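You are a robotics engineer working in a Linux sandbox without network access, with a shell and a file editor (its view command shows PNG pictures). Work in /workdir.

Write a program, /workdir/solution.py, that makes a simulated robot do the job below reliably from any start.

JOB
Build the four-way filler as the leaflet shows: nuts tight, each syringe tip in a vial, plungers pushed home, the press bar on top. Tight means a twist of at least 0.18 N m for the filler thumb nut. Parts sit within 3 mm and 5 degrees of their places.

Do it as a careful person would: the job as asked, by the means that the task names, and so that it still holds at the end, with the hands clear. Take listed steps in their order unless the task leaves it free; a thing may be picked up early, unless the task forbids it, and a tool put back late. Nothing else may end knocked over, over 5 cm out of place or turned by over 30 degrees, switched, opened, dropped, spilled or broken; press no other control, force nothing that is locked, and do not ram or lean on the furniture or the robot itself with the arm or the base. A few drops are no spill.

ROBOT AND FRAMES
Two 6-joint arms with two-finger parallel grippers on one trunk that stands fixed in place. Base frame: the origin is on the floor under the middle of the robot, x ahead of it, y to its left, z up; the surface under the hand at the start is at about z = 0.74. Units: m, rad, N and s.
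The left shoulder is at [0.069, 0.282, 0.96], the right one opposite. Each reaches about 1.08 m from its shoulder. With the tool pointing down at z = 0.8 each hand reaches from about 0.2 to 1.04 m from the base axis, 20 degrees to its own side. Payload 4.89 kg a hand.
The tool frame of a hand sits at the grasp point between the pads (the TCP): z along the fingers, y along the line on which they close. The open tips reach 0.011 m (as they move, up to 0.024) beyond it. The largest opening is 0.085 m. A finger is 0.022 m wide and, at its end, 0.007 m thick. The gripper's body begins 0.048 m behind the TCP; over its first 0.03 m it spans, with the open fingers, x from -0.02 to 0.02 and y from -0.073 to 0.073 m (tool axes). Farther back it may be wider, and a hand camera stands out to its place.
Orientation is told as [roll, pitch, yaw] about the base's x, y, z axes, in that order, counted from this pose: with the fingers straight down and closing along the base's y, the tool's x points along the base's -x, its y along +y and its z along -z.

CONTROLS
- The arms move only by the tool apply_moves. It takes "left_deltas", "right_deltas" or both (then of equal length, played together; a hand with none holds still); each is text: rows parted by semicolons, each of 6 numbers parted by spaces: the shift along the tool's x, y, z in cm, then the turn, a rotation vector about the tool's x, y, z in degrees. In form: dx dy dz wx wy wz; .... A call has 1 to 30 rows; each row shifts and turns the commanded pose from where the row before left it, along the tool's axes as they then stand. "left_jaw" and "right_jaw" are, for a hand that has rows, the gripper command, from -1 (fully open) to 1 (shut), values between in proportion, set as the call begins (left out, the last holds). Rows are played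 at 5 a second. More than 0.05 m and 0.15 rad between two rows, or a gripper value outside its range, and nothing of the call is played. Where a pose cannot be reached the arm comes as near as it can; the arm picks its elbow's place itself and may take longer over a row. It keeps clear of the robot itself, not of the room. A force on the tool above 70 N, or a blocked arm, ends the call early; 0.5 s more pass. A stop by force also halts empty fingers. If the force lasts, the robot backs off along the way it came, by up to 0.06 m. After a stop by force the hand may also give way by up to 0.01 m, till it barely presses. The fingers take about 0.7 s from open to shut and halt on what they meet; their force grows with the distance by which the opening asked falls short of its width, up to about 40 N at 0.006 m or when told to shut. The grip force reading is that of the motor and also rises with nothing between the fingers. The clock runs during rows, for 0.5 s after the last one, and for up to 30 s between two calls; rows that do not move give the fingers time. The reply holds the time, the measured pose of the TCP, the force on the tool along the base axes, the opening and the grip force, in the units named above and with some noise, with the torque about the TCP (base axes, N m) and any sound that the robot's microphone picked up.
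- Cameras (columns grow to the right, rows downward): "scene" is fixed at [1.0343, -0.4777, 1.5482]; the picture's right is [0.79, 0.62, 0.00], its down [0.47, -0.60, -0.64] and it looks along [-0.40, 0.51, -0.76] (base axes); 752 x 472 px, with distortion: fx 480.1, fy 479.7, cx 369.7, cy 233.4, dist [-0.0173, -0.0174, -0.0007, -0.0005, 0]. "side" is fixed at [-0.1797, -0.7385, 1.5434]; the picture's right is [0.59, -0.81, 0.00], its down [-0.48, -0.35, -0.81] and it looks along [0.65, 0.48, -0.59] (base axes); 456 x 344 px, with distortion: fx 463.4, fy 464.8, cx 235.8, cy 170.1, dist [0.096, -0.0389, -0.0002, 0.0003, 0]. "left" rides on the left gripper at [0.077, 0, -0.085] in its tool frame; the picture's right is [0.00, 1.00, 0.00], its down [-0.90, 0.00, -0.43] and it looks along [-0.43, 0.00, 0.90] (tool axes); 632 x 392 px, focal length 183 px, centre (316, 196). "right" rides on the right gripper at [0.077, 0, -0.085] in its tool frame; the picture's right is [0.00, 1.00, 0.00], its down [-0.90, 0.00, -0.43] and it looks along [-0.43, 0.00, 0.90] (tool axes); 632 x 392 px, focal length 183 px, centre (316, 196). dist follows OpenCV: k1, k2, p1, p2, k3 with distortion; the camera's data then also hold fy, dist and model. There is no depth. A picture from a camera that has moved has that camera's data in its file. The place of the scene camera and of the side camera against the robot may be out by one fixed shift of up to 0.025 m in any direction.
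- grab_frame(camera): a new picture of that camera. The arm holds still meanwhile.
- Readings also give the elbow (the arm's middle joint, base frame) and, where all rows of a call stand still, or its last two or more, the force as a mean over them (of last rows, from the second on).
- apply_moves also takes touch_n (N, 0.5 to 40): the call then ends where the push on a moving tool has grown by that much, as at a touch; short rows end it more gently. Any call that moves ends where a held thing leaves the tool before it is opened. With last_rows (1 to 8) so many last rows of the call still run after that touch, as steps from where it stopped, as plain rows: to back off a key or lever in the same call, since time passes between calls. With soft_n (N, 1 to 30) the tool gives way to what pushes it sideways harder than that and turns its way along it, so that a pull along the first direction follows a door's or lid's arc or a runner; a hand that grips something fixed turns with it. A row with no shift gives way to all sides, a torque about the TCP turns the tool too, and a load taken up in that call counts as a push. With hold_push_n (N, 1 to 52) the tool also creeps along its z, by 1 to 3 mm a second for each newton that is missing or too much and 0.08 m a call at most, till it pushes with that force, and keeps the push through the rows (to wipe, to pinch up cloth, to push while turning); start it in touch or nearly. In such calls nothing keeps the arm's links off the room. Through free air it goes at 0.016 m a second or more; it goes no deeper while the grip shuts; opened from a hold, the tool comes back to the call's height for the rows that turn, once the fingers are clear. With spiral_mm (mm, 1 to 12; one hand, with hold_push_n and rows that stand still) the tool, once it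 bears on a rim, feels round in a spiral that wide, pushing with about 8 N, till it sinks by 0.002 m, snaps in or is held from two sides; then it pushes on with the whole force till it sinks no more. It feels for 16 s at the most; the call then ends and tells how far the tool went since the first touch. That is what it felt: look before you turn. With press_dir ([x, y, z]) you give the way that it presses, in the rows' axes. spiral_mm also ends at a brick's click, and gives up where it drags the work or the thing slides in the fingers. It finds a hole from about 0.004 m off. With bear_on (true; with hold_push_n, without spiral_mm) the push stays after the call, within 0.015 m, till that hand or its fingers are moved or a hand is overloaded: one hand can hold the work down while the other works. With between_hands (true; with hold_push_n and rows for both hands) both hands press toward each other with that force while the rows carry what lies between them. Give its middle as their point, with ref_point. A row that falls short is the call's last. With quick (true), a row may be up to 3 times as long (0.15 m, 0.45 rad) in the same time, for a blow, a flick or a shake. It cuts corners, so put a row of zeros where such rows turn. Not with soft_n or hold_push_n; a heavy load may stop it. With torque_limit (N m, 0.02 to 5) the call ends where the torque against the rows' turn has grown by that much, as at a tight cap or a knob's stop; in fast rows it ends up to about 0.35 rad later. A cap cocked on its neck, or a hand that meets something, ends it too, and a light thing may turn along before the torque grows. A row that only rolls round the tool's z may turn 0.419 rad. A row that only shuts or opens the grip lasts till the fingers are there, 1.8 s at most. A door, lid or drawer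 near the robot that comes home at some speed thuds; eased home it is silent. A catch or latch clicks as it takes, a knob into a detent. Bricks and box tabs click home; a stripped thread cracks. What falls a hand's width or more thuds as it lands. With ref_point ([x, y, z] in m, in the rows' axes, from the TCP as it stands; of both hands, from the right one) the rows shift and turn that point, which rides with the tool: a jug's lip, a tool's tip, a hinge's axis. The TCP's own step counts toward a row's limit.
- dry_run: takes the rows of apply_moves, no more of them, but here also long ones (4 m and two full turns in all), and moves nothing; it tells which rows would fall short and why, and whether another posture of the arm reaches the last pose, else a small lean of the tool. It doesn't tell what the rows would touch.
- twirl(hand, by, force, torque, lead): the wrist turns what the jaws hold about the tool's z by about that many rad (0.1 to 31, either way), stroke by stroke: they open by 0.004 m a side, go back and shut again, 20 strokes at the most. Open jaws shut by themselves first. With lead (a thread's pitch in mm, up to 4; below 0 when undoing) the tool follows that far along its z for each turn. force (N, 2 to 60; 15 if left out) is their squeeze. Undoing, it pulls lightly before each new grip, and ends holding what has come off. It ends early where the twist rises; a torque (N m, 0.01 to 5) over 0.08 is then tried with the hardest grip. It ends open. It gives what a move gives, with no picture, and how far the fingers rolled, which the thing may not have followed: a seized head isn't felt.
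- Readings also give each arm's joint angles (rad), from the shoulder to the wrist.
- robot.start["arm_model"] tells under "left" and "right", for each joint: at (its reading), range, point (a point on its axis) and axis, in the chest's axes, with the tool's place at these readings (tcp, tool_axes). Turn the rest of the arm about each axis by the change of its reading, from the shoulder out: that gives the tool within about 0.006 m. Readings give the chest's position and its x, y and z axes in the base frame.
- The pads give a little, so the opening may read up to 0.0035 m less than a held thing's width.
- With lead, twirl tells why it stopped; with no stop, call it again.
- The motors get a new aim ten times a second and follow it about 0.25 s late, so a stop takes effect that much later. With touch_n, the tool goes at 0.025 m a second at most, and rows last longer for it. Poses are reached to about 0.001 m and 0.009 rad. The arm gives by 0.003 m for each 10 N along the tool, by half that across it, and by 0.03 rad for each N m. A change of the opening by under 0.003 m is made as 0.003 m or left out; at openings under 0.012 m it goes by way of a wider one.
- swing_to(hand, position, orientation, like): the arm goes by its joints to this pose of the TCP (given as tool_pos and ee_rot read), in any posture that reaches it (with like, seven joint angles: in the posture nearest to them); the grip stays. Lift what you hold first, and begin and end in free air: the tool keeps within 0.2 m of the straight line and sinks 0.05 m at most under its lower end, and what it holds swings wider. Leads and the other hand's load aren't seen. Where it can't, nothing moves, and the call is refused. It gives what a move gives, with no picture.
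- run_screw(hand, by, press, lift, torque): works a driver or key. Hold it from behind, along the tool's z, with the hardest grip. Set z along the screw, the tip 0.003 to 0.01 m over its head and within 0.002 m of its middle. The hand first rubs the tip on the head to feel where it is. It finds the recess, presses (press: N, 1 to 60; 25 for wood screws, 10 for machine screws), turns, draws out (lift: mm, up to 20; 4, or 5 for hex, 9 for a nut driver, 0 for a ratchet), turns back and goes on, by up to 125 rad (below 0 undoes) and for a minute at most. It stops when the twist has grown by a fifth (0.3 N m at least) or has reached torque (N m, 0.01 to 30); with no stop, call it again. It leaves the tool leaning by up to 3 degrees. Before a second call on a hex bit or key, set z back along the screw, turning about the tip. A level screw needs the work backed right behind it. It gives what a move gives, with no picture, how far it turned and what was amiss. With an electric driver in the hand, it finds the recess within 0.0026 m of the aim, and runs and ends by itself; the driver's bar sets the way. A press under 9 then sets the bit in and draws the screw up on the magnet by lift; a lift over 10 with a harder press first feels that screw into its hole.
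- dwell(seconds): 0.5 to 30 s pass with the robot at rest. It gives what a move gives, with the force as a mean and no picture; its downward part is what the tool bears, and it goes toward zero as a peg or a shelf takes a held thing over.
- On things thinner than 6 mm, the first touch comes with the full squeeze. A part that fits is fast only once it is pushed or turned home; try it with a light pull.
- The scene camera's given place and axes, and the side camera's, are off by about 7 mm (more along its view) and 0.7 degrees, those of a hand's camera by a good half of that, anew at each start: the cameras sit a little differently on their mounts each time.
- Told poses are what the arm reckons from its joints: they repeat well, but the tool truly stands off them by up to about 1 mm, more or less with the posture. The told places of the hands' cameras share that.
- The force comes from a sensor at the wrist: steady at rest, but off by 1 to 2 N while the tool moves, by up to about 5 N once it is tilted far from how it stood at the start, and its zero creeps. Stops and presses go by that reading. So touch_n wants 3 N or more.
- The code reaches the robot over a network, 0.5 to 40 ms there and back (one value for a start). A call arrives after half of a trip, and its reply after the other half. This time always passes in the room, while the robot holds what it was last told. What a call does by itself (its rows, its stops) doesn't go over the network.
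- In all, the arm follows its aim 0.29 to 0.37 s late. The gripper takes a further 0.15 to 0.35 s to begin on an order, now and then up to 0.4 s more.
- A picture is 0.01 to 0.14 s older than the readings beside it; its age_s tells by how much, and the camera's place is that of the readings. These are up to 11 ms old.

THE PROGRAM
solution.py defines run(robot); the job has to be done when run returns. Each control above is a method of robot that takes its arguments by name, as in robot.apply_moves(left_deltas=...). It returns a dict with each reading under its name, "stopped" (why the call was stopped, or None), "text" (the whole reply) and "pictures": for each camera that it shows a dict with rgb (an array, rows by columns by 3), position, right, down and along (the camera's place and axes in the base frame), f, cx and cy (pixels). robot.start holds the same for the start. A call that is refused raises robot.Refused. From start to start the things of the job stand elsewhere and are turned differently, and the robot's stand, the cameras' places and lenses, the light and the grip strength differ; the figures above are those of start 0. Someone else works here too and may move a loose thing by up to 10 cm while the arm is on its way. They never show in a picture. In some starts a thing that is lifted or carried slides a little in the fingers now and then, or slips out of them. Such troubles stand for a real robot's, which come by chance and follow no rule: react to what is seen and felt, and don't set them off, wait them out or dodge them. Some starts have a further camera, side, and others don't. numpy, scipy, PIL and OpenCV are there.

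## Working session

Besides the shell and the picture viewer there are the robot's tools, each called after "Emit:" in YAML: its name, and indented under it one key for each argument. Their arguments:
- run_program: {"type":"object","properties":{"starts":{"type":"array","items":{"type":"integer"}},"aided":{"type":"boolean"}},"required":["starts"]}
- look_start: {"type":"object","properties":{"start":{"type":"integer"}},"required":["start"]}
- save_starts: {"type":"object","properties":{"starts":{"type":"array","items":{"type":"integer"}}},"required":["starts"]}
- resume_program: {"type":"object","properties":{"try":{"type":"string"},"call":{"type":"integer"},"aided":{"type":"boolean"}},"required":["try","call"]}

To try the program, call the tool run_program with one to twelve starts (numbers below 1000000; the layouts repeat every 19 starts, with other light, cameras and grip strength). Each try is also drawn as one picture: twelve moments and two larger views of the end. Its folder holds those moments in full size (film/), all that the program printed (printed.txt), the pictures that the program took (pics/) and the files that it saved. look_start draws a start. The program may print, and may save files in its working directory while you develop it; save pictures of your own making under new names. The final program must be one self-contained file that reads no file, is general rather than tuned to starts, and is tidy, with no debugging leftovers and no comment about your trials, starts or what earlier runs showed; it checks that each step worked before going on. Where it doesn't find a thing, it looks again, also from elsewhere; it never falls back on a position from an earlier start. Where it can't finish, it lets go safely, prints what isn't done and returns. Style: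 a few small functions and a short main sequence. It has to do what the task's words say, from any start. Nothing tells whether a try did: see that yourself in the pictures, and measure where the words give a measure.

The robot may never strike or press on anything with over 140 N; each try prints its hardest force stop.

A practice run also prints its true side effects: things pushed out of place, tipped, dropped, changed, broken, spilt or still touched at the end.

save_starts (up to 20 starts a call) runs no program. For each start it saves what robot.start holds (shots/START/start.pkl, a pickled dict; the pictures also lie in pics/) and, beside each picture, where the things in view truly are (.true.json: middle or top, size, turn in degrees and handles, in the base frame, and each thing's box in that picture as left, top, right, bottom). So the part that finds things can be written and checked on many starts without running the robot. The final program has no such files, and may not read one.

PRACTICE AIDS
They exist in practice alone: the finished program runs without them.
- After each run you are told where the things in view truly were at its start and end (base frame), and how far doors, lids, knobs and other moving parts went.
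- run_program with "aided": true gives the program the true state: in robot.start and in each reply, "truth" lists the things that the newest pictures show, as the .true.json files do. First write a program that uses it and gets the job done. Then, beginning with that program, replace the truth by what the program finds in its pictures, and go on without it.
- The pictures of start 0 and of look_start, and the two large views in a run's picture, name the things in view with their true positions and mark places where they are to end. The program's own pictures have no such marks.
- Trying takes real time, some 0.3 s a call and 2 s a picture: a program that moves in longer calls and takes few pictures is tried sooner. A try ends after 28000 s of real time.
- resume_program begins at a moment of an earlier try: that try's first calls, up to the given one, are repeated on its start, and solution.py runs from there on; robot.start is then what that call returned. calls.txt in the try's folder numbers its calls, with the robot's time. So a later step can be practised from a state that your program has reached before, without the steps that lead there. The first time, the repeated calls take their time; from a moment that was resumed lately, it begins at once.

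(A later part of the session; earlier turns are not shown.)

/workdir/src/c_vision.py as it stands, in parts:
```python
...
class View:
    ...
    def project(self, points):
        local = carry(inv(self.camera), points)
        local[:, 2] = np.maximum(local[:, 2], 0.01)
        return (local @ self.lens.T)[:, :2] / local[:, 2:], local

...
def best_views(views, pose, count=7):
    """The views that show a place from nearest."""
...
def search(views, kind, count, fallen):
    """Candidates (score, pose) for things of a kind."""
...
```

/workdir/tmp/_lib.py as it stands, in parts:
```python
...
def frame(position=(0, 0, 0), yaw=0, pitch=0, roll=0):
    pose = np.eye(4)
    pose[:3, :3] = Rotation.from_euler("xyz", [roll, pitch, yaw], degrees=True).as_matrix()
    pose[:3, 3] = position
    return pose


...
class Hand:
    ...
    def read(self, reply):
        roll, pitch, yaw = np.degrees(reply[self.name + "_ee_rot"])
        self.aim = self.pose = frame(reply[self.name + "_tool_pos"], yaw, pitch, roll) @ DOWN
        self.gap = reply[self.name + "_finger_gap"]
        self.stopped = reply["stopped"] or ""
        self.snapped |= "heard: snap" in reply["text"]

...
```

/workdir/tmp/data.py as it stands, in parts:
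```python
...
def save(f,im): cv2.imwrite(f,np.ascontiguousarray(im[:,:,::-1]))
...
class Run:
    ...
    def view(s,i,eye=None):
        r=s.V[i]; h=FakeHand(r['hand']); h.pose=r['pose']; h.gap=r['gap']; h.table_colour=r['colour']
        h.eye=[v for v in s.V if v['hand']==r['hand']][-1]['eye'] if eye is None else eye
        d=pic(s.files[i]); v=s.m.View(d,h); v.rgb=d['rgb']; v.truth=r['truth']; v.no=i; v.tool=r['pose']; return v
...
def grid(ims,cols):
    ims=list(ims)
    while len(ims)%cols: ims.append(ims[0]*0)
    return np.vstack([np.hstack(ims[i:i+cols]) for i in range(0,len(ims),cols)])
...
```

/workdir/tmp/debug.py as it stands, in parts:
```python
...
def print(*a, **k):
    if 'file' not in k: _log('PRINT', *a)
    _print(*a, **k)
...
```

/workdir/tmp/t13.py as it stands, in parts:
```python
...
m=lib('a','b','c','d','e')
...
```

Emit:
run_program:
  starts: [0,1,2,3,4,6,7,8]
  aided: true

```text
start 0: the program ran to its end; ended at 4739 s after 1940 calls; force stops 0; side effects: none; picture: runs/031_start0/film.png
truly, at the start (base frame, m): filler base middle [0.732, -0.034, 0.751], turned -92.0 degrees; filler upright middle [0.821, -0.266, 0.824], turned -102.0 degrees; filler upright middle [0.808, -0.328, 0.824], turned -102.0 degrees; syringe plate middle [0.603, -0.317, 0.76], turned -117.0 degrees; glass vial middle [0.65, 0.05, 0.773], turned 19.0 degrees; syringe barrel middle [0.764, 0.396, 0.789], turned -93.0 degrees; glass vial middle [0.58, 0.094, 0.773], turned -97.0 degrees; syringe barrel middle [0.762, 0.348, 0.789], turned -93.0 degrees; glass vial middle [0.912, 0.291, 0.773], turned -24.0 degrees; syringe barrel middle [0.759, 0.3, 0.789], turned -93.0 degrees; glass vial middle [0.954, 0.222, 0.773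], turned 180.0 degrees; syringe barrel middle [0.756, 0.252, 0.789], turned -93.0 degrees; press bar middle [0.502, -0.324, 0.764], turned 42.0 degrees; filler thumb nut middle [0.503, 0.037, 0.748], turned 176.0 degrees; filler thumb nut middle [0.609, -0.016, 0.748], turned 121.0 degrees; filler plunger middle [0.661, 0.317, 0.791], turned -95.0 degrees
truly, at the end (base frame, m): filler base middle [0.732, -0.034, 0.751], turned -92.0 degrees; filler upright middle [0.728, -0.14, 0.824], turned -93.0 degrees; filler upright middle [0.736, 0.071, 0.824], turned -93.0 degrees; syringe plate middle [0.731, -0.034, 0.885], turned -92.0 degrees; glass vial middle [0.729, -0.094, 0.779], turned 114.0 degrees; syringe barrel middle [0.733, 0.025, 0.848], turned 85.0 degrees; glass vial middle [0.73, -0.054, 0.779], turned -29.0 degrees; syringe barrel middle [0.732, -0.015, 0.848], turned -91.0 degrees; glass vial middle [0.734, 0.026, 0.779], turned 68.0 degrees; syringe barrel middle [0.731, -0.054, 0.848], turned 89.0 degrees; glass vial middle [0.75, -0.007, 0.771], turned 145.0 degrees; syringe barrel middle [0.729, -0.094, 0.848], turned 87.0 degrees; press bar middle [0.731, -0.034, 0.909], turned 88.0 degrees; filler thumb nut middle [0.736, 0.071, 0.897], turned -60.0 degrees; filler thumb nut middle [0.728, -0.14, 0.897], turned 123.0 degrees; filler plunger middle [0.661, 0.317, 0.791], turned -95.0 degrees
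Setback: the vial was dropped by the harness
Setback: the vial did not go into its seat
Setback: the vial did not go into its seat
Setback: the vial did not go into its seat
Setback: the vial did not go into its seat
GAVE UP ('vial', np.float64(0.02))
Setback: the upright was dropped by the harness
Setback: the plate was dropped by the harness
Setback: the nut was dropped by the harness
Setback: the barrel was dropped by the harness
Setback: the plunger was dropped by the harness
Setback: the plunger is not where it was
Setback: the fingers met something over the plunger
Setback: the fingers did not close on the plunger
Setback: the fingers did not close on the plunger
GAVE UP ('plunger', np.float64(0.02))
Setback: the bar was dropped by the harness

start 1: the program ran to its end; ended at 1282 s after 505 calls; force stops 0; side effects: none; picture: runs/031_start1/film.png
truly, at the start (base frame, m): filler base middle [0.859, -0.097, 0.751], turned 92.0 degrees; filler upright middle [0.88, -0.338, 0.824], turned -90.0 degrees; filler upright middle [0.88, -0.402, 0.824], turned -90.0 degrees; syringe plate middle [0.768, -0.41, 0.76], turned -90.0 degrees; glass vial middle [0.917, 0.313, 0.773], turned 113.0 degrees; syringe barrel middle [0.88, 0.262, 0.789], turned -90.0 degrees; glass vial middle [0.949, 0.127, 0.773], turned -73.0 degrees; syringe barrel middle [0.88, 0.214, 0.789], turned -90.0 degrees; glass vial middle [0.649, -0.062, 0.773], turned 86.0 degrees; syringe barrel middle [0.88, 0.166, 0.789], turned -90.0 degrees; glass vial middle [0.879, 0.065, 0.773], turned -67.0 degrees; syringe barrel middle [0.88, 0.118, 0.789], turned -90.0 degrees; press bar middle [0.641, -0.453, 0.749], turned 84.0 degrees; filler thumb nut middle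 [0.716, 0.018, 0.748], turned -23.0 degrees; filler thumb nut middle [0.657, 0.018, 0.748], turned 52.0 degrees; filler plunger middle [0.78, 0.262, 0.791], turned -90.0 degrees
truly, at the end (base frame, m): filler base middle [0.844, -0.091, 0.751], turned 101.0 degrees; filler upright middle [0.864, -0.194, 0.824], turned -79.0 degrees; filler upright middle [0.739, 0.027, 0.757], turned 17.0 degrees; syringe plate middle [0.768, -0.41, 0.76], turned -90.0 degrees; glass vial middle [0.833, -0.033, 0.779], turned -16.0 degrees; syringe barrel middle [0.88, 0.262, 0.789], turned -90.0 degrees; glass vial middle [0.84, -0.072, 0.779], turned -111.0 degrees; syringe barrel middle [0.88, 0.214, 0.789], turned -90.0 degrees; glass vial middle [0.848, -0.111, 0.779], turned -72.0 degrees; syringe barrel middle [0.88, 0.166, 0.789], turned -90.0 degrees; glass vial middle [0.856, -0.15, 0.779], turned -30.0 degrees; syringe barrel middle [0.88, 0.118, 0.789], turned -90.0 degrees; press bar middle [0.641, -0.453, 0.749], turned 84.0 degrees; filler thumb nut middle [0.716, 0.018, 0.748], turned -22.0 degrees; filler thumb nut middle [0.657, 0.018, 0.748], turned 52.0 degrees; filler plunger middle [0.78, 0.262, 0.791], turned -90.0 degrees
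Setback: the vial was dropped by the harness
Setback: the upright was dropped by the harness
Setback: no upright is within reach
Setback: no upright is within reach
Setback: no upright is within reach
Setback: no upright is within reach
GAVE UP ('upright', np.float64(0.105))
Traceback (most recent call last):
  File "solution.py", line 1431, in run
    try: _run(_Robot(robot))
         ~~~~^^^^^^^^^^^^^^^
  File "solution.py", line 1333, in run
    mount(bench, kind, seat)
    ~~~~~^^^^^^^^^^^^^^^^^^^
  File "solution.py", line 1459, in mount
    if kind in (UPRIGHT, PLATE, BAR): raise RuntimeError('gave up')
                                      ^^^^^^^^^^^^^^^^^^^^^^^^^^^^^
RuntimeError: gave up

start 2: the program ran to its end; ended at 5078 s after 2107 calls; force stops 0; side effects: sy plunger4 is still touched; picture: runs/031_start2/film.png
truly, at the start (base frame, m): filler base middle [0.733, -0.059, 0.751], turned 84.0 degrees; filler upright middle [0.816, -0.354, 0.824], turned -109.0 degrees; filler upright middle [0.795, -0.415, 0.824], turned -109.0 degrees; syringe plate middle [0.658, -0.422, 0.76], turned -84.0 degrees; glass vial middle [0.634, -0.056, 0.773], turned 143.0 degrees; syringe barrel middle [0.83, 0.285, 0.789], turned -92.0 degrees; glass vial middle [0.726, 0.272, 0.773], turned -52.0 degrees; syringe barrel middle [0.829, 0.237, 0.789], turned -92.0 degrees; glass vial middle [0.731, 0.313, 0.773], turned 6.0 degrees; syringe barrel middle [0.828, 0.189, 0.789], turned -92.0 degrees; glass vial middle [0.51, -0.033, 0.773], turned -28.0 degrees; syringe barrel middle [0.826, 0.141, 0.789], turned -92.0 degrees; press bar middle [0.528, -0.422, 0.755], turned 98.0 degrees; filler thumb nut middle [0.485, -0.249, 0.748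], turned 43.0 degrees; filler thumb nut middle [0.716, -0.241, 0.748], turned -103.0 degrees; filler plunger middle [0.64, 0.279, 0.791], turned -88.0 degrees
truly, at the end (base frame, m): 
Setback: the vial was dropped by the harness
Setback: the vial did not go into its seat
Setback: the vial did not go into its seat
Setback: the vial did not go into its seat
Setback: the vial did not go into its seat
GAVE UP ('vial', np.float64(-0.06))
Setback: the upright was dropped by the harness
Setback: the upright slipped out of the fingers
Setback: the plate was dropped by the harness
Setback: the nut was dropped by the harness
Setback: no nut is to be seen
Setback: no nut is to be seen
Setback: no nut is to be seen
Setback: no nut is to be seen
GAVE UP ('nut', np.float64(0.105))
Setback: the barrel was dropped by the harness
Setback: the barrel slipped out of the fingers
Setback: the fingers met something over the barrel
Setback: the fingers met something over the barrel
Setback: the fingers met something over the barrel
Setback: the fingers met something over the barrel
Setback: no barrel is within reach
Setback: the fingers met something over the barrel
Setback: the fingers met something over the barrel
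GAVE UP ('barrel', np.float64(0.06))
ine 1394, in f
    r = g(*a, **k)
  File "solution.py", line 1314, in mount
    hand = None if bench.part and bench.part.seat is not None else fetch(bench, kind)
                                                                   ~~~~~^^^^^^^^^^^^^
  File "solution.py", line 1278, in fetch
    insert(bench, part, grip)
    ~~~~~~^^^^^^^^^^^^^^^^^^^
  File "solution.py", line 1445, in insert
    if kind.name in _KINDS and kind not in _H['dropped'] and rng.random() < 1 / left:
                                                                            ~~^~~~~~
ZeroDivisionError: division by zero

start 3: the program ran to its end; ended at 3504 s after 1340 calls; force stops 0; side effects: none; picture: runs/031_start3/film.png
truly, at the start (base frame, m): filler base middle [0.658, -0.118, 0.751], turned 85.0 degrees; filler upright middle [0.705, -0.39, 0.824], turned -93.0 degrees; filler upright middle [0.702, -0.454, 0.824], turned -93.0 degrees; syringe plate middle [0.594, -0.422, 0.76], turned -100.0 degrees; glass vial middle [0.516, 0.319, 0.773], turned 101.0 degrees; syringe barrel middle [0.706, 0.28, 0.789], turned -84.0 degrees; glass vial middle [0.559, 0.059, 0.773], turned -147.0 degrees; syringe barrel middle [0.711, 0.232, 0.789], turned -84.0 degrees; glass vial middle [0.757, 0.072, 0.773], turned 96.0 degrees; syringe barrel middle [0.716, 0.184, 0.789], turned -84.0 degrees; glass vial middle [0.476, -0.061, 0.773], turned -55.0 degrees; syringe barrel middle [0.722, 0.137, 0.789], turned -84.0 degrees; press bar middle [0.447, -0.433, 0.749], turned -117.0 degrees; filler thumb nut middle [0.538, 0.0, 0.748], turned 73.0 degrees; filler thumb nut middle [0.482, -0.283, 0.748], turned 167.0 degrees;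 filler plunger middle [0.634, 0.307, 0.791], turned -95.0 degrees
truly, at the end (base frame, m): filler base middle [0.658, -0.118, 0.751], turned 85.0 degrees; filler upright middle [0.649, -0.223, 0.824], turned -95.0 degrees; filler upright middle [0.667, -0.013, 0.824], turned -96.0 degrees; syringe plate middle [0.657, -0.117, 0.885], turned -95.0 degrees; glass vial middle [0.66, -0.098, 0.779], turned 62.0 degrees; syringe barrel middle [0.662, -0.058, 0.848], turned -96.0 degrees; glass vial middle [0.656, -0.138, 0.779], turned -82.0 degrees; syringe barrel middle [0.658, -0.098, 0.848], turned 82.0 degrees; glass vial middle [0.637, -0.051, 0.771], turned 53.0 degrees; syringe barrel middle [0.657, -0.137, 0.848], turned -95.0 degrees; glass vial middle [0.653, -0.178, 0.779], turned -119.0 degrees; syringe barrel middle [0.652, -0.178, 0.848], turned -95.0 degrees; press bar middle [0.657, -0.117, 0.909], turned -95.0 degrees; filler thumb nut middle [0.667, -0.013, 0.897], turned -26.0 degrees; filler thumb nut middle [0.649, -0.223, 0.897], turned 26.0 degrees; filler plunger middle [0.662, -0.058, 0.86], turned -138.0 degrees
Setback: the vial was dropped by the harness
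Setback: no vial is to be seen
Setback: no vial is to be seen
Setback: no vial is to be seen
Setback: no vial is to be seen
Setback: no vial is to be seen
GAVE UP ('vial', np.float64(0.06))
Setback: the upright was dropped by the harness
Setback: the upright did not go into its seat
Setback: the plate was dropped by the harness
Setback: the nut was dropped by the harness
Setback: the barrel was dropped by the harness
Setback: the plunger was dropped by the harness
Setback: the bar was dropped by the harness

start 4: the program ran to its end; ended at 2582 s after 931 calls; force stops 0; side effects: none; picture: runs/031_start4/film.png
truly, at the start (base frame, m): filler base middle [0.712, -0.019, 0.751], turned 10.0 degrees; filler upright middle [0.856, -0.328, 0.824], turned -77.0 degrees; filler upright middle [0.87, -0.391, 0.824], turned -77.0 degrees; syringe plate middle [0.693, -0.413, 0.76], turned -85.0 degrees; glass vial middle [0.546, 0.153, 0.773], turned 29.0 degrees; syringe barrel middle [0.821, 0.286, 0.789], turned -94.0 degrees; glass vial middle [0.892, 0.112, 0.773], turned -126.0 degrees; syringe barrel middle [0.817, 0.238, 0.789], turned -94.0 degrees; glass vial middle [0.727, 0.319, 0.773], turned -103.0 degrees; syringe barrel middle [0.814, 0.19, 0.789], turned -94.0 degrees; glass vial middle [0.911, 0.002, 0.773], turned 174.0 degrees; syringe barrel middle [0.81, 0.142, 0.789], turned -94.0 degrees; press bar middle [0.558, -0.448, 0.758], turned -112.0 degrees; filler thumb nut middle [0.559, -0.16, 0.748], turned -34.0 degrees; filler thumb nut middle [0.9, -0.133, 0.748], turned 54.0 degrees; filler plunger middle [0.695, 0.246, 0.791], turned -80.0 degrees
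truly, at the end (base frame, m): filler base middle [0.713, -0.019, 0.751], turned 10.0 degrees; filler upright middle [0.609, -0.038, 0.824], turned -170.0 degrees; filler upright middle [0.816, 0.0, 0.824], turned 10.0 degrees; syringe plate middle [0.712, -0.019, 0.885], turned -169.0 degrees; glass vial middle [0.654, -0.03, 0.779], turned 121.0 degrees; syringe barrel middle [0.772, -0.008, 0.848], turned -169.0 degrees; glass vial middle [0.732, -0.016, 0.779], turned -106.0 degrees; syringe barrel middle [0.732, -0.016, 0.848], turned -168.0 degrees; glass vial middle [0.772, -0.008, 0.779], turned -157.0 degrees; syringe barrel middle [0.692, -0.022, 0.848], turned -169.0 degrees; glass vial middle [0.694, -0.023, 0.779], turned 64.0 degrees; syringe barrel middle [0.653, -0.03, 0.848], turned -168.0 degrees; press bar middle [0.712, -0.019, 0.909], turned 11.0 degrees; filler thumb nut middle [0.609, -0.038, 0.897], turned -38.0 degrees; filler thumb nut middle [0.816, 0.0, 0.897], turned 176.0 degrees; filler plunger middle [0.772, -0.008, 0.86], turned -45.0 degrees
Setback: the vial was dropped by the harness
Setback: the upright was dropped by the harness
Setback: the plate was dropped by the harness
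Setback: the nut was dropped by the harness
Setback: the barrel was dropped by the harness
Setback: the plunger was dropped by the harness
Setback: the bar was dropped by the harness

start 6: the program ran to its end; ended at 3857 s after 1500 calls; force stops 0; side effects: sy nut1 on the floor; sy plunger4 is still touched; picture: runs/031_start6/film.png
truly, at the start (base frame, m): filler base middle [0.831, -0.002, 0.751], turned -147.0 degrees; filler upright middle [0.899, -0.289, 0.824], turned -92.0 degrees; filler upright middle [0.898, -0.353, 0.824], turned -92.0 degrees; syringe plate middle [0.775, -0.268, 0.76], turned -90.0 degrees; glass vial middle [0.652, 0.083, 0.773], turned 156.0 degrees; syringe barrel middle [0.901, 0.341, 0.789], turned -92.0 degrees; glass vial middle [0.574, 0.047, 0.773], turned -81.0 degrees; syringe barrel middle [0.899, 0.293, 0.789], turned -92.0 degrees; glass vial middle [0.846, 0.313, 0.773], turned 48.0 degrees; syringe barrel middle [0.898, 0.245, 0.789], turned -92.0 degrees; glass vial middle [0.837, 0.427, 0.773], turned 119.0 degrees; syringe barrel middle [0.897, 0.197, 0.789], turned -92.0 degrees; press bar middle [0.625, -0.291, 0.749], turned 103.0 degrees; filler thumb nut middle [0.611, -0.147, 0.748], turned -99.0 degrees; filler thumb nut middle [0.653, 0.023, 0.748], turned 20.0 degrees; filler plunger middle [0.777, 0.299, 0.791], turned -103.0 degrees
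truly, at the end (base frame, m): 
Setback: the vial was dropped by the harness
Setback: no vial is to be seen
Setback: the vial is not where it was
Setback: no vial is to be seen
Setback: no vial is to be seen
GAVE UP ('vial', np.float64(0.06))
Setback: the upright was dropped by the harness
Setback: the plate was dropped by the harness
Setback: the nut was dropped by the harness
Setback: no nut is to be seen
Setback: no nut is to be seen
Setback: no nut is to be seen
Setback: no nut is to be seen
GAVE UP ('nut', np.float64(0.105))
Setback: the barrel was dropped by the harness
Setback: the fingers met something over the barrel
Setback: the fingers met something over the barrel
Setback: the fingers met something over the barrel
Setback: the fingers met something over the barrel
Setback: the fingers met something over the barrel
Setback: the fingers met something over the barrel
Setback: no barrel is within reach
Setback: the fingers met something over the barrel
GAVE UP ('barrel', np.float64(0.06))
ine 1394, in f
    r = g(*a, **k)
  File "solution.py", line 1314, in mount
    hand = None if bench.part and bench.part.seat is not None else fetch(bench, kind)
                                                                   ~~~~~^^^^^^^^^^^^^
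  File "solution.py", line 1278, in fetch
    insert(bench, part, grip)
    ~~~~~~^^^^^^^^^^^^^^^^^^^
  File "solution.py", line 1445, in insert
    if kind.name in _KINDS and kind not in _H['dropped'] and rng.random() < 1 / left:
                                                                            ~~^~~~~~
ZeroDivisionError: division by zero

start 7: the program ran to its end; ended at 2713 s after 931 calls; force stops 0; side effects: sy plunger4 is still touched; picture: runs/031_start7/film.png
truly, at the start (base frame, m): filler base middle [0.764, -0.061, 0.751], turned -86.0 degrees; filler upright middle [0.805, -0.311, 0.824], turned -86.0 degrees; filler upright middle [0.809, -0.375, 0.824], turned -86.0 degrees; syringe plate middle [0.675, -0.361, 0.76], turned -70.0 degrees; glass vial middle [0.895, 0.357, 0.773], turned -166.0 degrees; syringe barrel middle [0.756, 0.337, 0.789], turned -76.0 degrees; glass vial middle [0.603, 0.016, 0.773], turned 72.0 degrees; syringe barrel middle [0.768, 0.29, 0.789], turned -76.0 degrees; glass vial middle [0.775, 0.138, 0.773], turned -50.0 degrees; syringe barrel middle [0.779, 0.244, 0.789], turned -76.0 degrees; glass vial middle [0.617, 0.083, 0.773], turned 14.0 degrees; syringe barrel middle [0.791, 0.197, 0.789], turned -76.0 degrees; press bar middle [0.588, -0.359, 0.765], turned -85.0 degrees; filler thumb nut middle [0.495, -0.178, 0.748], turned 120.0 degrees; filler thumb nut middle [0.849, -0.229, 0.748], turned 127.0 degrees; filler plunger middle [0.683, 0.347, 0.791], turned -91.0 degrees
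truly, at the end (base frame, m): filler base middle [0.764, -0.061, 0.751], turned -86.0 degrees; filler upright middle [0.772, -0.166, 0.824], turned -86.0 degrees; filler upright middle [0.756, 0.043, 0.824], turned 94.0 degrees; syringe plate middle [0.764, -0.061, 0.885], turned 95.0 degrees; glass vial middle [0.759, -0.002, 0.779], turned 173.0 degrees; syringe barrel middle [0.716, 0.024, 0.771], turned -92.0 degrees; glass vial middle [0.768, -0.121, 0.779], turned 97.0 degrees; syringe barrel middle [0.762, -0.042, 0.848], turned -87.0 degrees; glass vial middle [0.766, -0.081, 0.779], turned -15.0 degrees; syringe barrel middle [0.766, -0.082, 0.848], turned -85.0 degrees; glass vial middle [0.762, -0.042, 0.779], turned -133.0 degrees; syringe barrel middle [0.768, -0.12, 0.848], turned -85.0 degrees; press bar middle [0.586, -0.36, 0.765], turned -84.0 degrees; filler thumb nut middle [0.756, 0.043, 0.897], turned 58.0 degrees; filler thumb nut middle [0.772, -0.165, 0.897], turned -125.0 degrees; filler plunger middle [0.683, 0.347, 0.791], turned -91.0 degrees
Setback: the vial was dropped by the harness
Setback: the upright was dropped by the harness
Setback: the upright is not where it was
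Setback: the plate was dropped by the harness
Setback: the nut was dropped by the harness
Setback: the barrel was dropped by the harness
Setback: no barrel is to be seen
Setback: the barrel is not where it was
Setback: no barrel is to be seen
Setback: no barrel is to be seen
GAVE UP ('barrel', np.float64(0.06))
ine 1394, in f
    r = g(*a, **k)
  File "solution.py", line 1314, in mount
    hand = None if bench.part and bench.part.seat is not None else fetch(bench, kind)
                                                                   ~~~~~^^^^^^^^^^^^^
  File "solution.py", line 1278, in fetch
    insert(bench, part, grip)
    ~~~~~~^^^^^^^^^^^^^^^^^^^
  File "solution.py", line 1445, in insert
    if kind.name in _KINDS and kind not in _H['dropped'] and rng.random() < 1 / left:
                                                                            ~~^~~~~~
ZeroDivisionError: division by zero

start 8: the program ran to its end; ended at 4221 s after 1625 calls; force stops 0; side effects: none; picture: runs/031_start8/film.png
truly, at the start (base frame, m): filler base middle [0.912, -0.033, 0.751], turned -90.0 degrees; filler upright middle [0.873, -0.247, 0.824], turned -97.0 degrees; filler upright middle [0.865, -0.31, 0.824], turned -97.0 degrees; syringe plate middle [0.776, -0.349, 0.76], turned -88.0 degrees; glass vial middle [0.625, -0.015, 0.773], turned -3.0 degrees; syringe barrel middle [0.904, 0.348, 0.789], turned -80.0 degrees; glass vial middle [0.6, 0.051, 0.773], turned -48.0 degrees; syringe barrel middle [0.912, 0.301, 0.789], turned -80.0 degrees; glass vial middle [0.703, 0.395, 0.773], turned -58.0 degrees; syringe barrel middle [0.921, 0.254, 0.789], turned -80.0 degrees; glass vial middle [0.788, 0.385, 0.773], turned 154.0 degrees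; syringe barrel middle [0.929, 0.206, 0.789], turned -80.0 degrees; press bar middle [0.648, -0.32, 0.755], turned 78.0 degrees; filler thumb nut middle [0.66, -0.004, 0.753], turned 121.0 degrees; filler thumb nut middle [0.61, -0.191, 0.748], turned -174.0 degrees; filler plunger middle [0.772, 0.287, 0.791], turned -83.0 degrees
truly, at the end (base frame, m): filler base middle [0.87, -0.042, 0.751], turned -80.0 degrees; filler upright middle [0.851, 0.061, 0.824], turned -80.0 degrees; filler upright middle [0.889, -0.146, 0.824], turned -80.0 degrees; syringe plate middle [0.871, -0.043, 0.885], turned -79.0 degrees; syringe barrel middle [0.882, -0.103, 0.848], turned 99.0 degrees; syringe barrel middle [0.874, -0.062, 0.848], turned -61.0 degrees; glass vial middle [0.898, -0.099, 0.771], turned 114.0 degrees; syringe barrel middle [0.868, -0.024, 0.848], turned -80.0 degrees; glass vial middle [0.874, -0.062, 0.779], turned 48.0 degrees; syringe barrel middle [0.86, 0.016, 0.848], turned -80.0 degrees; press bar middle [0.87, -0.042, 0.909], turned -80.0 degrees; filler thumb nut middle [0.851, 0.061, 0.897], turned 170.0 degrees; filler thumb nut middle [0.889, -0.146, 0.897], turned 141.0 degrees; filler plunger middle [0.882, -0.103, 0.86], turned -61.0 degrees; filler plunger middle [0.874, -0.062, 0.86], turned -52.0 degrees; filler plunger middle [0.868, -0.024, 0.86], turned 147.0 degrees
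Setback: the vial was dropped by the harness
Setback: the vial did not go into its seat
Setback: the upright was dropped by the harness
Setback: the plate was dropped by the harness
Setback: no plate is within reach
Setback: the nut was dropped by the harness
Setback: the barrel was dropped by the harness
Setback: the plunger was dropped by the harness
Setback: the bar was dropped by the harness
Setback: the bar is not where it was
Setback: the bar did not go into its seat
```

```bash
cd /workdir && grep -h "END" runs/031_*/log.txt; for s in 0 8; do echo "== $s"; grep -A46 -m1 "DROP vial" runs/031_start$s/log.txt | grep -v "found [^v]\|leaflet" | cut -c1-200; done
```

```text
1940  4739 END 4091s real
 505  1282 END 1140s real
2107  5078 END 4957s real
1340  3504 END 2976s real
 931  2582 END 2331s real
1500  3856 END 2912s real
 931  2713 END 2216s real
1625  4221 END 3789s real
== 0
 114   303 DROP vial 13 18 [733.1 -13.4 831.9]
 114   303 PRINT Setback: the vial was dropped by the harness
 122   319   fit in_seat vial v40 sup 0.27 pl 0.00 moved[-0.6 -2.7  1.5] err[-13.4  -8.6   9.4] tilt 0.0/90
 122   319 in_seat False
 161   392   fit find vial v45 sup 0.28 pl 0.00 moved[ 1.  -2.4 -0. ] err[-11.9  -8.3   8. ] tilt 0.0/90
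 161   392   found vial 1.73[912.2,291.3,767.,]L0 
 161   392 mount ======== vial 20
 161   392 plan left w18 tilt 0/0 seated True short 0 from[912.2 291.3 740. ] lean 0 to[732.2 -13.9 746. ]
 165   428   fit pick vial v59 sup 0.82 pl 0.82 moved[-1.3 -0.2 -0. ] err[-1.   0.1  0. ] tilt 0.0/0
 168   435 pick gap 17.6 off[ 0.9  0.  -0.4]
 170   441   fit see_load vial v60 sup 0.86 pl 0.75 moved[-0.3  1.6  0.8] err[-0.   0.4  0.5] tilt 3.2/0
 170   441   fit track_base base v60 sup 0.96 pl 0.41 moved[ 0.4  0.2 -0. ] err[-0.2  0.3 -0. ] tilt 0.0/0 yaw -0.3
 284   618   peck 57 21.9! 21.4! 5.0! .. 4.9! 5.0! 4.9!
 284   618 PRINT Setback: the vial did not go into its seat
 286   624   fit see_load vial v61 sup 0.33 pl 0.38 moved[-0.7  0.  -0.7] err[ -2.2  -0.1 -19.5] tilt 0.9/0
 288   633 release -0.5 F[-0.8, -0.3, -0.4] M[0.04, -0.09, 0.03]
 337   724   fit find vial v69 sup 0.80 pl 0.88 moved[1.6 0.3 0. ] err[ 0.1 -0.2 -5.5] tilt 0.3/0
 337   724   found vial 1.88[912.9,290.6,767.,]L0 
 337   724 mount ======== vial 20
 337   724 plan left w18 tilt 0/0 seated True short 0 from[912.9 290.6 740. ] lean 0 to[732.4 -13.8 746. ]
 341   764   fit pick vial v83 sup 0.83 pl 0.79 moved[-1.3 -0.3  0. ] err[-1.4 -0.7 -0. ] tilt 0.0/0
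 344   771 pick gap 17.6 off[ 0.9  0.  -0.3]
 346   777   fit see_load vial v84 sup 0.85 pl 0.75 moved[-0.5  1.4  0.7] err[-0.4  0.   0.3] tilt 3.0/0
 346   777   fit track_base base v84 sup 0.94 pl 0.44 moved[ 0.  -0.2 -0. ] err[-0.4  0.  -0. ] tilt 0.0/0 yaw -0.3
 460   953   peck 57 22.1! 21.6! 4.9! .. 4.9! 5.1! 4.9!
 460   953 PRINT Setback: the vial did not go into its seat
 462   959   fit see_load vial v85 sup 0.31 pl 0.51 moved[0.6 0.3 0.5] err[ -0.4  -0.8 -16.5] tilt 0.3/0
== 8
 113   313 DROP vial 3 22 [638.2 -13.2 831.3]
 113   313 PRINT Setback: the vial was dropped by the harness
 160   404   fit find vial v46 sup 0.30 pl -0.06 moved[ 2.  -4.2 -0. ] err[17.2 -2.5  0.1] tilt 0.5/0
 160   404   found vial 1.37[788.6,385.6,767.,]L0 1.21[703.4,394.,767.,]L0 1.18[600.,,51.5,767.,]L0 1.01[623.7,-14.7,767.,]L0 
 160   404 mount ======== vial -60
 160   404 plan left w18 tilt 0/0 seated True short 0 from[623.7 -14.7 740. ] lean 0 to[859.4  17.2 746. ]
 165   451   fit pick vial v58 sup 0.56 pl 0.68 moved[2.  0.9 0. ] err[2.7 1.2 0. ] tilt 0.0/0
 168   457 pick gap 18.4 off[-0.9  0.   0.4]
 170   462   fit see_load vial v59 sup 0.58 pl 0.33 moved[ 0.5 -0.4  0.7] err[ 1.8 -2.1  0.8] tilt 1.7/0
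 170   462   fit track_base base v59 sup 0.99 pl 0.42 moved[-0.  -0.3 -0. ] err[ 0.  -0.2  0. ] tilt 0.0/0 yaw 0.1
 281   643   peck 55 4.4! 4.5! 4.4! .. 4.3! 4.3! 4.4!
 281   643 PRINT Setback: the vial did not go into its seat
 283   648   fit see_load vial v60 sup 0.61 pl 0.55 moved[ 0.2 -0.1 -0.4] err[ 1.6  0.3 -1.2] tilt 4.2/1
 285   656 release 4.9! F[1.9, 0.3, 1.7] M[-0.04, 0.27, 0.02]
 335   755   fit find vial v70 sup 0.59 pl 0.48 moved[-3.1 -0.6  0. ] err[-0.3  0.1 -0.1] tilt 0.3/0
 335   755   found vial 1.35[787.9,385.5,767.,]L0 1.29[703.3,394.3,767.,]L0 1.19[599.2,51.,767.,]L0 1.07[622.6,-13.9,766.9]L0 
 335   755 mount ======== vial -60
 335   755 plan left w18 tilt 0/0 seated True short 0 from[622.5 -14.  739.9] lean 0 to[859.4  17.  746. ]
 339   800   fit pick vial v82 sup 0.79 pl 0.83 moved[ 0.  -0.6 -0. ] err[-0.3 -0.5 -0.1] tilt 0.3/0
 342   806 pick gap 18.4 off[-0.6  0.  -0.2]
 344   811   fit see_load vial v83 sup 0.84 pl 0.52 moved[-0.1  0.1 -0.3] err[ 0.3 -1.  -0.4] tilt 1.8/0
 344   811   fit track_base base v83 sup 0.97 pl 0.42 moved[-0.  -0.5 -0. ] err[ 0.  -0.5  0. ] tilt 0.0/0 yaw 0.1
 355   833   peck 5 4.3! 4.4! 4.2! .. 4.5! -0.0
 355   833   in at [ 0.4 -0.7  0. ]
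 356   836 release 6.9! F[0.9, 0.6, 1.3] M[-0.08, 0.1, 0.02]
```

```bash
cd /workdir && awk '$1>=356 && $1<=640' runs/031_start8/log.txt | grep -v "found [^v]\|leaflet\|in at" | cut -c1-170 | head -90
```

```text
 356   836 release 6.9! F[0.9, 0.6, 1.3] M[-0.08, 0.1, 0.02]
 359   839   fit in_seat vial v84 sup 0.85 pl 0.00 moved[ 1.8 -3.5 -6.3] err[ 2.3 -3.7 -6.3] tilt 0.0/0
 359   839 in_seat False
 366   859   fit in_seat vial v87 sup 0.80 pl 0.42 moved[-0.1 -0.1 -0.8] err[ 0.3 -0.4 -0.8] tilt 0.0/0
 366   859 in_seat True
 366   859 mount ======== vial -20
 366   859 plan right w18 tilt 0/0 seated True short 0 from[599.2  51.  740. ] lean 0 to[866.5 -22.6 746. ]
 370   879   fit pick vial v88 sup 0.76 pl 0.65 moved[ 1.3 -0.1 -0. ] err[ 0.5 -0.1  0. ] tilt 0.0/0
 373   886 pick gap 17.5 off[0.3 0.  0.4]
 375   893   fit see_load vial v89 sup 0.76 pl 0.49 moved[ 0.2 -1.   0.4] err[ 0.1 -0.3  0.1] tilt 3.4/0
 375   893   fit track_base base v89 sup 1.00 pl 0.44 moved[ 0.1  0.1 -0. ] err[ 0.1 -0.2  0. ] tilt 0.0/0 yaw 0.2
 378   902   peck 1 -0.4 ..
 379   905 release 7.1! F[0.3, -0.4, -0.1] M[0.06, 0.05, 0.01]
 382   908   fit in_seat vial v90 sup 0.81 pl 0.00 moved[ 1.2 -4.6 -6.4] err[ 0.7 -4.2 -6.4] tilt 0.0/0
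 382   908 in_seat False
 389   927   fit in_seat vial v93 sup 0.83 pl 0.40 moved[ 0.4 -0.2 -1. ] err[-0.1  0.3 -1. ] tilt 0.0/0
 389   927 in_seat True
 389   927 mount ======== vial 20
 389   927 plan left w18 tilt 15/15 seated True short 0 from[787.9 385.5 740. ] lean 0 to[873.6 -61.9 746. ]
 392   941   fit pick vial v94 sup 0.70 pl 0.72 moved[-0.5  1.  -0. ] err[-0.5  1.5  0. ] tilt 0.0/0
 395   947 pick gap 18.4 off[0.3 0.  0.2]
 398   955   fit see_load vial v95 sup 0.65 pl 0.38 moved[-0.1 -0.9 -0.3] err[-0.2 -1.   0. ] tilt 2.3/0
 398   955   fit track_base base v95 sup 1.00 pl 0.73 moved[ 0.1  0.4 -0. ] err[0.1 0.2 0. ] tilt 0.0/0 yaw 0.1
 409   977   peck 5 4.6! 4.5! 4.5! .. 4.2! 0.3
 410   980 release 7.0! F[0.9, -0.4, 0.1] M[0.04, 0.11, 0.0]
 413   983   fit in_seat vial v96 sup 0.74 pl 0.00 moved[  2.5 -10.4 -10. ] err[  2.1 -10.1 -10. ] tilt 0.0/0
 413   983 in_seat False
 422  1016   fit in_seat vial v99 sup 0.87 pl 0.56 moved[ 0.5 -0.3 -0.9] err[ 0.1  0.  -0.9] tilt 0.0/0
 422  1016 in_seat True
 422  1016 mount ======== vial 60
 422  1016 plan left w18 tilt 15/15 seated True short 1 from[703.3 394.3 740. ] lean 0 to[ 880.7 -101.1  746. ]
 426  1032   fit pick vial v100 sup 0.78 pl 0.65 moved[-0.   2.4 -0. ] err[ 0.3  1.8 -0. ] tilt 0.0/0
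 429  1039 pick gap 18.4 off[-0.   0.   0.6]
 432  1047   fit see_load vial v101 sup 0.72 pl 0.73 moved[ 0.1 -0.1 -1.3] err[ 0.7 -1.1 -1.1] tilt 3.8/0
 432  1047   fit track_base base v101 sup 0.97 pl 0.45 moved[-0.2 -0.1 -0. ] err[-0.1 -0.1  0. ] tilt 0.0/0 yaw 0.2
 443  1069   peck 5 4.5! 4.4! 4.4! .. 4.5! 0.3
 444  1071 release 11.2! F[1.1, -0.7, 1.0] M[0.04, 0.13, 0.01]
 447  1074   fit in_seat vial v102 sup 0.63 pl 0.00 moved[-0.8  1.6  1.1] err[-1.2  1.5  1.1] tilt 0.0/0
 447  1074 in_seat True
 447  1074 mount ======== upright -105
 447  1074 plan right w12 tilt 15/15 seated True short 0 from[ 872.7 -246.5  746. ] lean 0 to[851.4  61.3 746. ]
 451  1089   fit pick upright v103 sup 0.96 pl 0.79 moved[ 0.7  0.1 -0. ] err[0.3 0.6 0.5] tilt 0.0/0 yaw -0.2
 454  1096 pick gap 11.9 off[0.7 0.  0.2]
 457  1104 DROP upright 12 18 [805.2  40.3 876.8]
 457  1104 PRINT Setback: the upright was dropped by the harness
 505  1200   fit find upright v110 sup 0.05 pl 0.10 moved[ 3.6  2.  -0. ] err[26.8 13.3 22.5] tilt 0.1/0 yaw 3.3
 505  1200 mount ======== upright -105
 505  1200 plan left w12 tilt 0/0 seated True short 0 from[781.1  29.8 746. ] lean 0 to[851.4  61.3 746. ]
 510  1243   fit pick upright v125 sup 1.00 pl 0.84 moved[-3.7 -1.5 -0. ] err[-4.6 -0.7  6.5] tilt 0.0/0 yaw -0.2
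 513  1251 pick gap 11.9 off[-0.2  0.   0.2]
 515  1254   fit see_load upright v126 sup 0.89 pl 0.71 moved[1.4 0.4 0. ] err[-2.4 -0.1  5.7] tilt 0.7/0 yaw 0.1
 515  1254   fit track_base base v126 sup 0.89 pl 0.64 moved[ 0.1 -0.1 -0. ] err[ 0.1 -0.2  0. ] tilt 0.0/0 yaw 0.3
 626  1443   peck 55 10.3! 10.9! 3.9! .. 4.2! 3.9! 0.4
 627  1446 release 6.3! F[0.2, -0.5, 1.4] M[0.05, 0.1, 0.01]
 630  1448   fit in_seat upright v127 sup 0.98 pl 0.91 moved[ 2.5  0.5 -3.2] err[ 1.9  0.7 -3.7] tilt 0.0/0 yaw 0.3
 630  1448 in_seat False
 636  1467   fit in_seat upright v130 sup 0.95 pl 0.75 moved[ 0.3 -0.5 -0.1] err[-0.3 -0.3  0.4] tilt 0.0/0 yaw -0.1
 636  1467 in_seat True
 636  1467 mount ======== upright 105
 636  1467 plan right w12 tilt 0/0 seated True short 0 from[ 864.8 -310.2  746. ] lean 0 to[ 888.7 -145.5  746. ]
 640  1486   fit pick upright v131 sup 1.00 pl 0.82 moved[-0.1  0.2 -0. ] err[-0.3 -0.   0.5] tilt 0.0/0 yaw -0.3
```

```bash
cd /workdir && cat tmp/hist.py; python3 tmp/hist.py runs/031_start8 vial | tail -30
```

```text
# hist.py rundir name : how things of that name moved (truth) from view to view
import sys,pickle,numpy as np
V,F=pickle.load(open(sys.argv[1]+'/dbg.pkl','rb')); prev=[]
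for i,v in enumerate(V):
    T=[t for t in v['truth'] or [] if t['name'].split()[-1]==sys.argv[2]]
    new=[t for t in T if not any(np.linalg.norm(np.subtract(t['centre'],p['centre']))<.0012 and abs((t['yaw']-p['yaw']+180)%360-180)<3 for p in prev)]
    if new and i: print('v',i,'call',v['call'],*[f"{np.round(np.array(t['centre'])*1000,1)} y{t['yaw']} t{t['tilt']};" for t in new])
    prev+=new
v 37 call 117 [623. -15. 773.] y-6.0 t0;
v 59 call 170 [858.  19. 838.] y-69.0 t0;
v 60 call 283 [624. -13. 839.] y-7.0 t1;
v 83 call 344 [859.  18. 838.] y82.0 t0;
v 84 call 359 [859.  17. 779.] y82.0 t0;
v 89 call 375 [866. -22. 838.] y138.0 t0;
v 90 call 382 [867. -23. 779.] y138.0 t0;
v 95 call 398 [874. -61. 838.] y45.0 t0;
v 96 call 413 [874. -62. 779.] y45.0 t0;
v 101 call 432 [ 878. -100.  838.] y152.0 t0;
v 102 call 447 [ 881. -101.  779.] y152.0 t0;
v 141 call 680 [860.  16. 779.] y81.0 t0;
v 324 call 1279 [ 881. -101.  779.] y160.0 t0; [874. -61. 779.] y48.0 t0;
v 373 call 1396 [898. -99. 771.] y114.0 t90;
```

```bash
cd /workdir && awk '$1>=1255 && $1<=1400' runs/031_start8/log.txt | grep -v "leaflet\|in at" | cut -c1-190 | head -60
```

```text
1262  3392   fit examine bar v322 sup 0.81 pl 0.70 moved[ 0.5  0.3 -0.9] err[-0.3  0.5 -0.4] tilt 89.7/90 yaw -54.1
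1262  3392   fit examine bar v322 sup 0.80 pl 0.65 moved[ 0.5 -0.   1. ] err[0.2 0.5 0.6] tilt 90.0/90 yaw -55.4
1262  3392   found bar 1.46[,683.2,-185.5,818.6]L90 err[0.2 0.5 0.6] tilt 90.0/90 yaw -55.4
1262  3392 plan left w30 tilt 45/45 seated True short 0 from[ 689.6 -191.9  818.6] lean 90 to[870.8 -42.4 900. ]
1266  3409   fit pick bar v323 sup 0.95 pl 1.05 moved[-0.8  0.1 -0. ] err[-0.6  0.6  0.6] tilt 90.0/90 yaw -86.8
1269  3418 pick gap 30.0 off[0.7 0.  0.4]
1272  3424 DROP bar 13 29 [ 776.2 -114.   872. ]
1272  3424 PRINT Setback: the bar was dropped by the harness
1323  3534   fit find bar v343 sup 0.02 pl -0.04 moved[ 3.4 -2.1 -4.4] err[-69.3 -14.1  14.1] tilt 61.8/90 yaw 27.8
1323  3534   fit find bar v343 sup 0.03 pl -0.01 moved[1.9 0.1 1.3] err[-68.3 -15.7  11.1] tilt 90.0/90 yaw 38.2
1323  3534   found bar 0.64[,829.2,-115.9,778.2]L90 0.62[,814.8,-126.1,778.2]L90 err[-19.8 -13.9   1.2] tilt 90.0/90 yaw -0.5
1323  3534 mount ======== bar 0
1330  3564   fit examine bar v347 sup 0.43 pl 0.23 moved[-16.7 -10.8   2.4] err[-36.6 -24.7   3.6] tilt 87.2/90 yaw -0.1
1330  3564   fit examine bar v347 sup 0.39 pl 0.26 moved[-7.6 -6.4 -1.9] err[-44.2 -31.1   1.3] tilt 90.0/90 yaw 0.3
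1330  3564   found bar 
1330  3564 PRINT Setback: the bar is not where it was
1379  3663   fit find bar v367 sup 0.53 pl 0.37 moved[ 0.3 -0.3  0.5] err[-19.6 -14.1   1.7] tilt 91.1/90 yaw -0.5
1379  3663   fit find bar v367 sup 0.50 pl 0.37 moved[-0.1 -0.1 -0.3] err[-19.7 -14.2   1.6] tilt 90.0/90 yaw -0.7
1379  3663   found bar 0.61[,804.1,-134.,,778.3]L90 err[-44.9 -32.    1.3] tilt 90.0/90 yaw 0.0
1379  3663 mount ======== bar 0
1386  3697   fit examine bar v370 sup 0.44 pl 0.26 moved[-1.3 -1.2  0.4] err[-46.3 -33.2   1.6] tilt 89.8/90 yaw -0.2
1386  3697   fit examine bar v370 sup 0.46 pl 0.26 moved[0.2 0.1 0.1] err[-46.1 -33.1   1.7] tilt 90.0/90 yaw -0.1
1386  3697   found bar 0.63[,818.,-124.2,778.7]L90 err[-31.  -22.2   1.7] tilt 90.0/90 yaw -0.1
1386  3697 plan left w18 tilt 45/45 seated False short 0 from[ 812.8 -116.9  778.7] lean 90 to[ 720. -189.  818.]
1390  3720   fit pick bar v372 sup 0.61 pl 0.65 moved[ 0.1 -0.1  0. ] err[-30.9 -22.3   1.7] tilt 90.0/90 yaw -0.3
1393  3726 pick gap 18.1 off[ 0.6  0.  -0.6]
1396  3734   fit see_load bar v373 sup 0.21 pl 0.05 moved[ 1.3  0.2 -0. ] err[-47.    0.8  24. ] tilt 89.9/90 yaw 9.3
1397  3737 release 1.0 -0.9 20.4! F[-0.9, -2.7, 2.9] M[0.24, 0.09, 0.23]
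```

```bash
cd /workdir && cat > tmp/t25.py <<'P'
# t25.py run:kind ... : the close views after the drop, cropped around the true place of the fallen part
from t13 import *
import re
IM=[]
for a in sys.argv[1:]:
    d,kind=a.split(':'); R=Run(m,'runs/'+d); L=open('runs/'+d+'/log.txt').read()
    call=int(re.search(r'(\d+) +\d+ DROP '+kind,L)[1]); idx=[i for i,v in enumerate(R.V) if v['call']>call][:21]
    T=[t for i in idx for t in R.V[i]['truth'] or [] if t['name'].split()[-1]==kind and t['tilt']>10]
    if not T: print(a,'not in view'); continue
    c=np.array(T[0]['centre']); print(a,idx[0],T[0])
    vs=[R.view(i) for i in idx]; vs=m.best_views(vs,m.frame(c),4)
    for v in vs:
        p=v.project(c[None])[0][0]; size=130; sc=2.9; x0,y0=np.round(p-size/2).astype(int)
        IM.append(cv2.warpAffine(v.rgb,np.float32([[sc,0,-x0*sc],[0,sc,-y0*sc]]),(int(size*sc),int(size*sc)),flags=cv2.INTER_CUBIC))
save('tmp/o.png',grid(IM,4))
P
python3 tmp/t25.py 031_start0:vial 031_start2:vial 031_start3:vial 031_start6:vial
```

```text
031_start0:vial 38 {'name': 'glass vial', 'centre': [0.745, -0.008, 0.771], 'size': [0.018, 0.018, 0.066], 'yaw': 154.0, 'tilt': 90, 'foot_top_z': [0.758, 0.784]}
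031_start2:vial 29 {'name': 'glass vial', 'centre': [0.754, -0.123, 0.771], 'size': [0.018, 0.018, 0.066], 'yaw': -98.0, 'tilt': 90, 'foot_top_z': [0.762, 0.78]}
031_start3:vial not in view
031_start6:vial not in view
```

View /workdir/tmp/o.png

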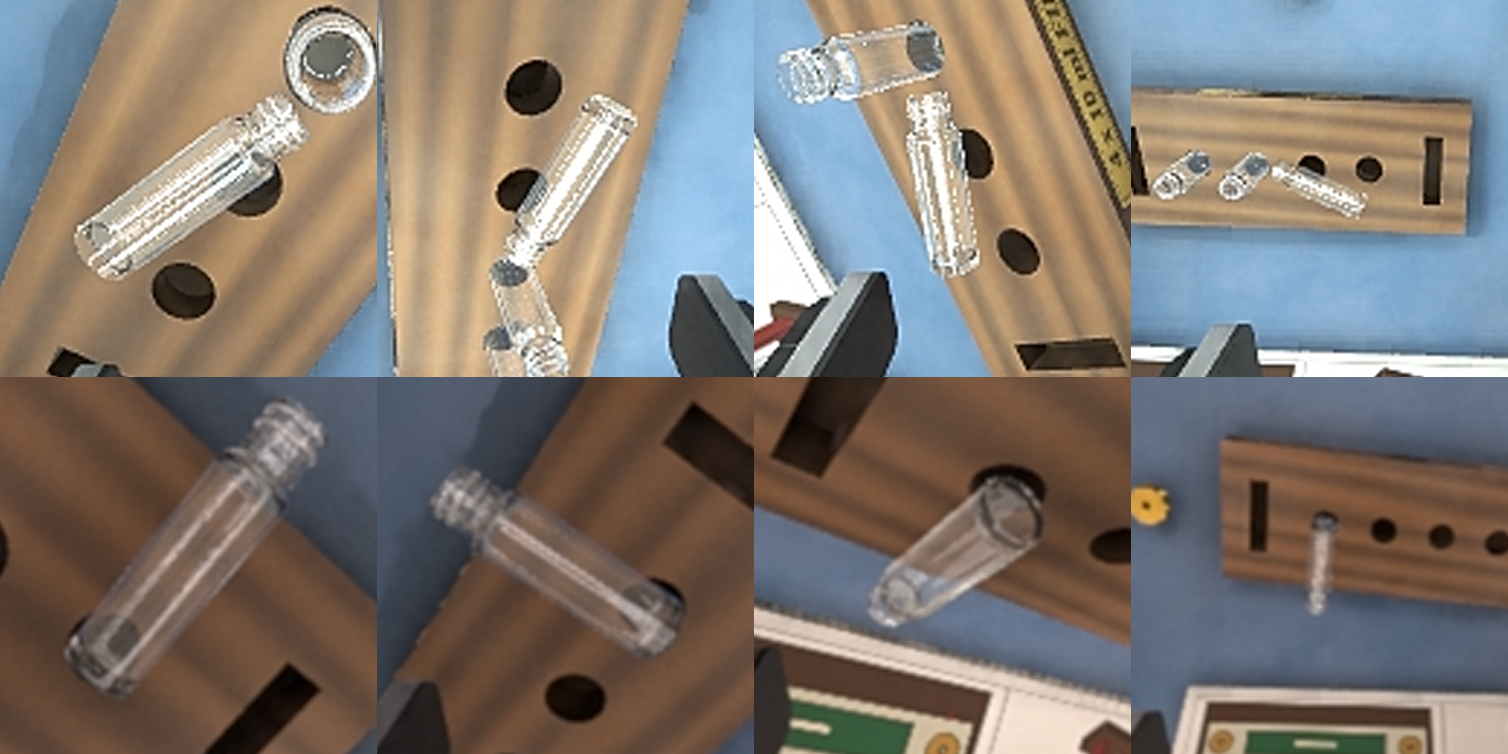

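```bash
cd /workdir && for a in 3:vial 6:vial 2:nut 6:nut; do python3 tmp/hist.py runs/031_start${a%:*} ${a#*:} | tail -3 | cut -c1-150; grep "DROP ${a#*:}" runs/031_start${a%:*}/log.txt; done; python3 tmp/t25.py 031_start2:barrel 031_start6:barrel 031_start7:barrel 031_start0:plunger
```

```text
v 60 call 175 [659. -99. 837.] y64.0 t0;
v 61 call 212 [660. -98. 779.] y62.0 t0;
v 64 call 222 [637. -51. 771.] y53.0 t90;
 114   312 DROP vial 19 26 [669.8 -79.5 832.8]
v 40 call 133 [823.  36. 779.] y114.0 t0;
v 42 call 147 [847.  85. 795.] y-125.0 t0;
v 65 call 201 [848.  86. 795.] y-116.0 t0;
 142   351 DROP vial 25 31 [846.4  76.9 832. ]
v 255 call 1164 [ 722. -165.  926.] y127.0 t0;
v 256 call 1176 [ 722. -163.  897.] y108.0 t0;
v 260 call 1197 [180. -32.  54.] y73.0 t180;
1191  2706 DROP nut 10 26 [ 591.6 -126.4  820.1]
v 224 call 623 [743. -62. 929.] y-2.0 t1;
v 225 call 637 [744. -62. 897.] y-18.0 t0;
 652  1797 DROP nut 10 23 [698.9 -63.5 933.2]
031_start2:barrel 366 {'name': 'syringe barrel', 'centre': [0.855, 0.052, 0.749], 'size': [0.021, 0.029, 0.086], 'yaw': -7.0, 'tilt': 88, 'foot_top_z': [0.734, 0.764]}
031_start6:barrel not in view
031_start7:barrel 221 {'name': 'syringe barrel', 'centre': [0.716, 0.024, 0.771], 'size': [0.021, 0.029, 0.086], 'yaw': -92.0, 'tilt': 82, 'foot_top_z': [0.75, 0.793]}
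031_start0:plunger not in view
```

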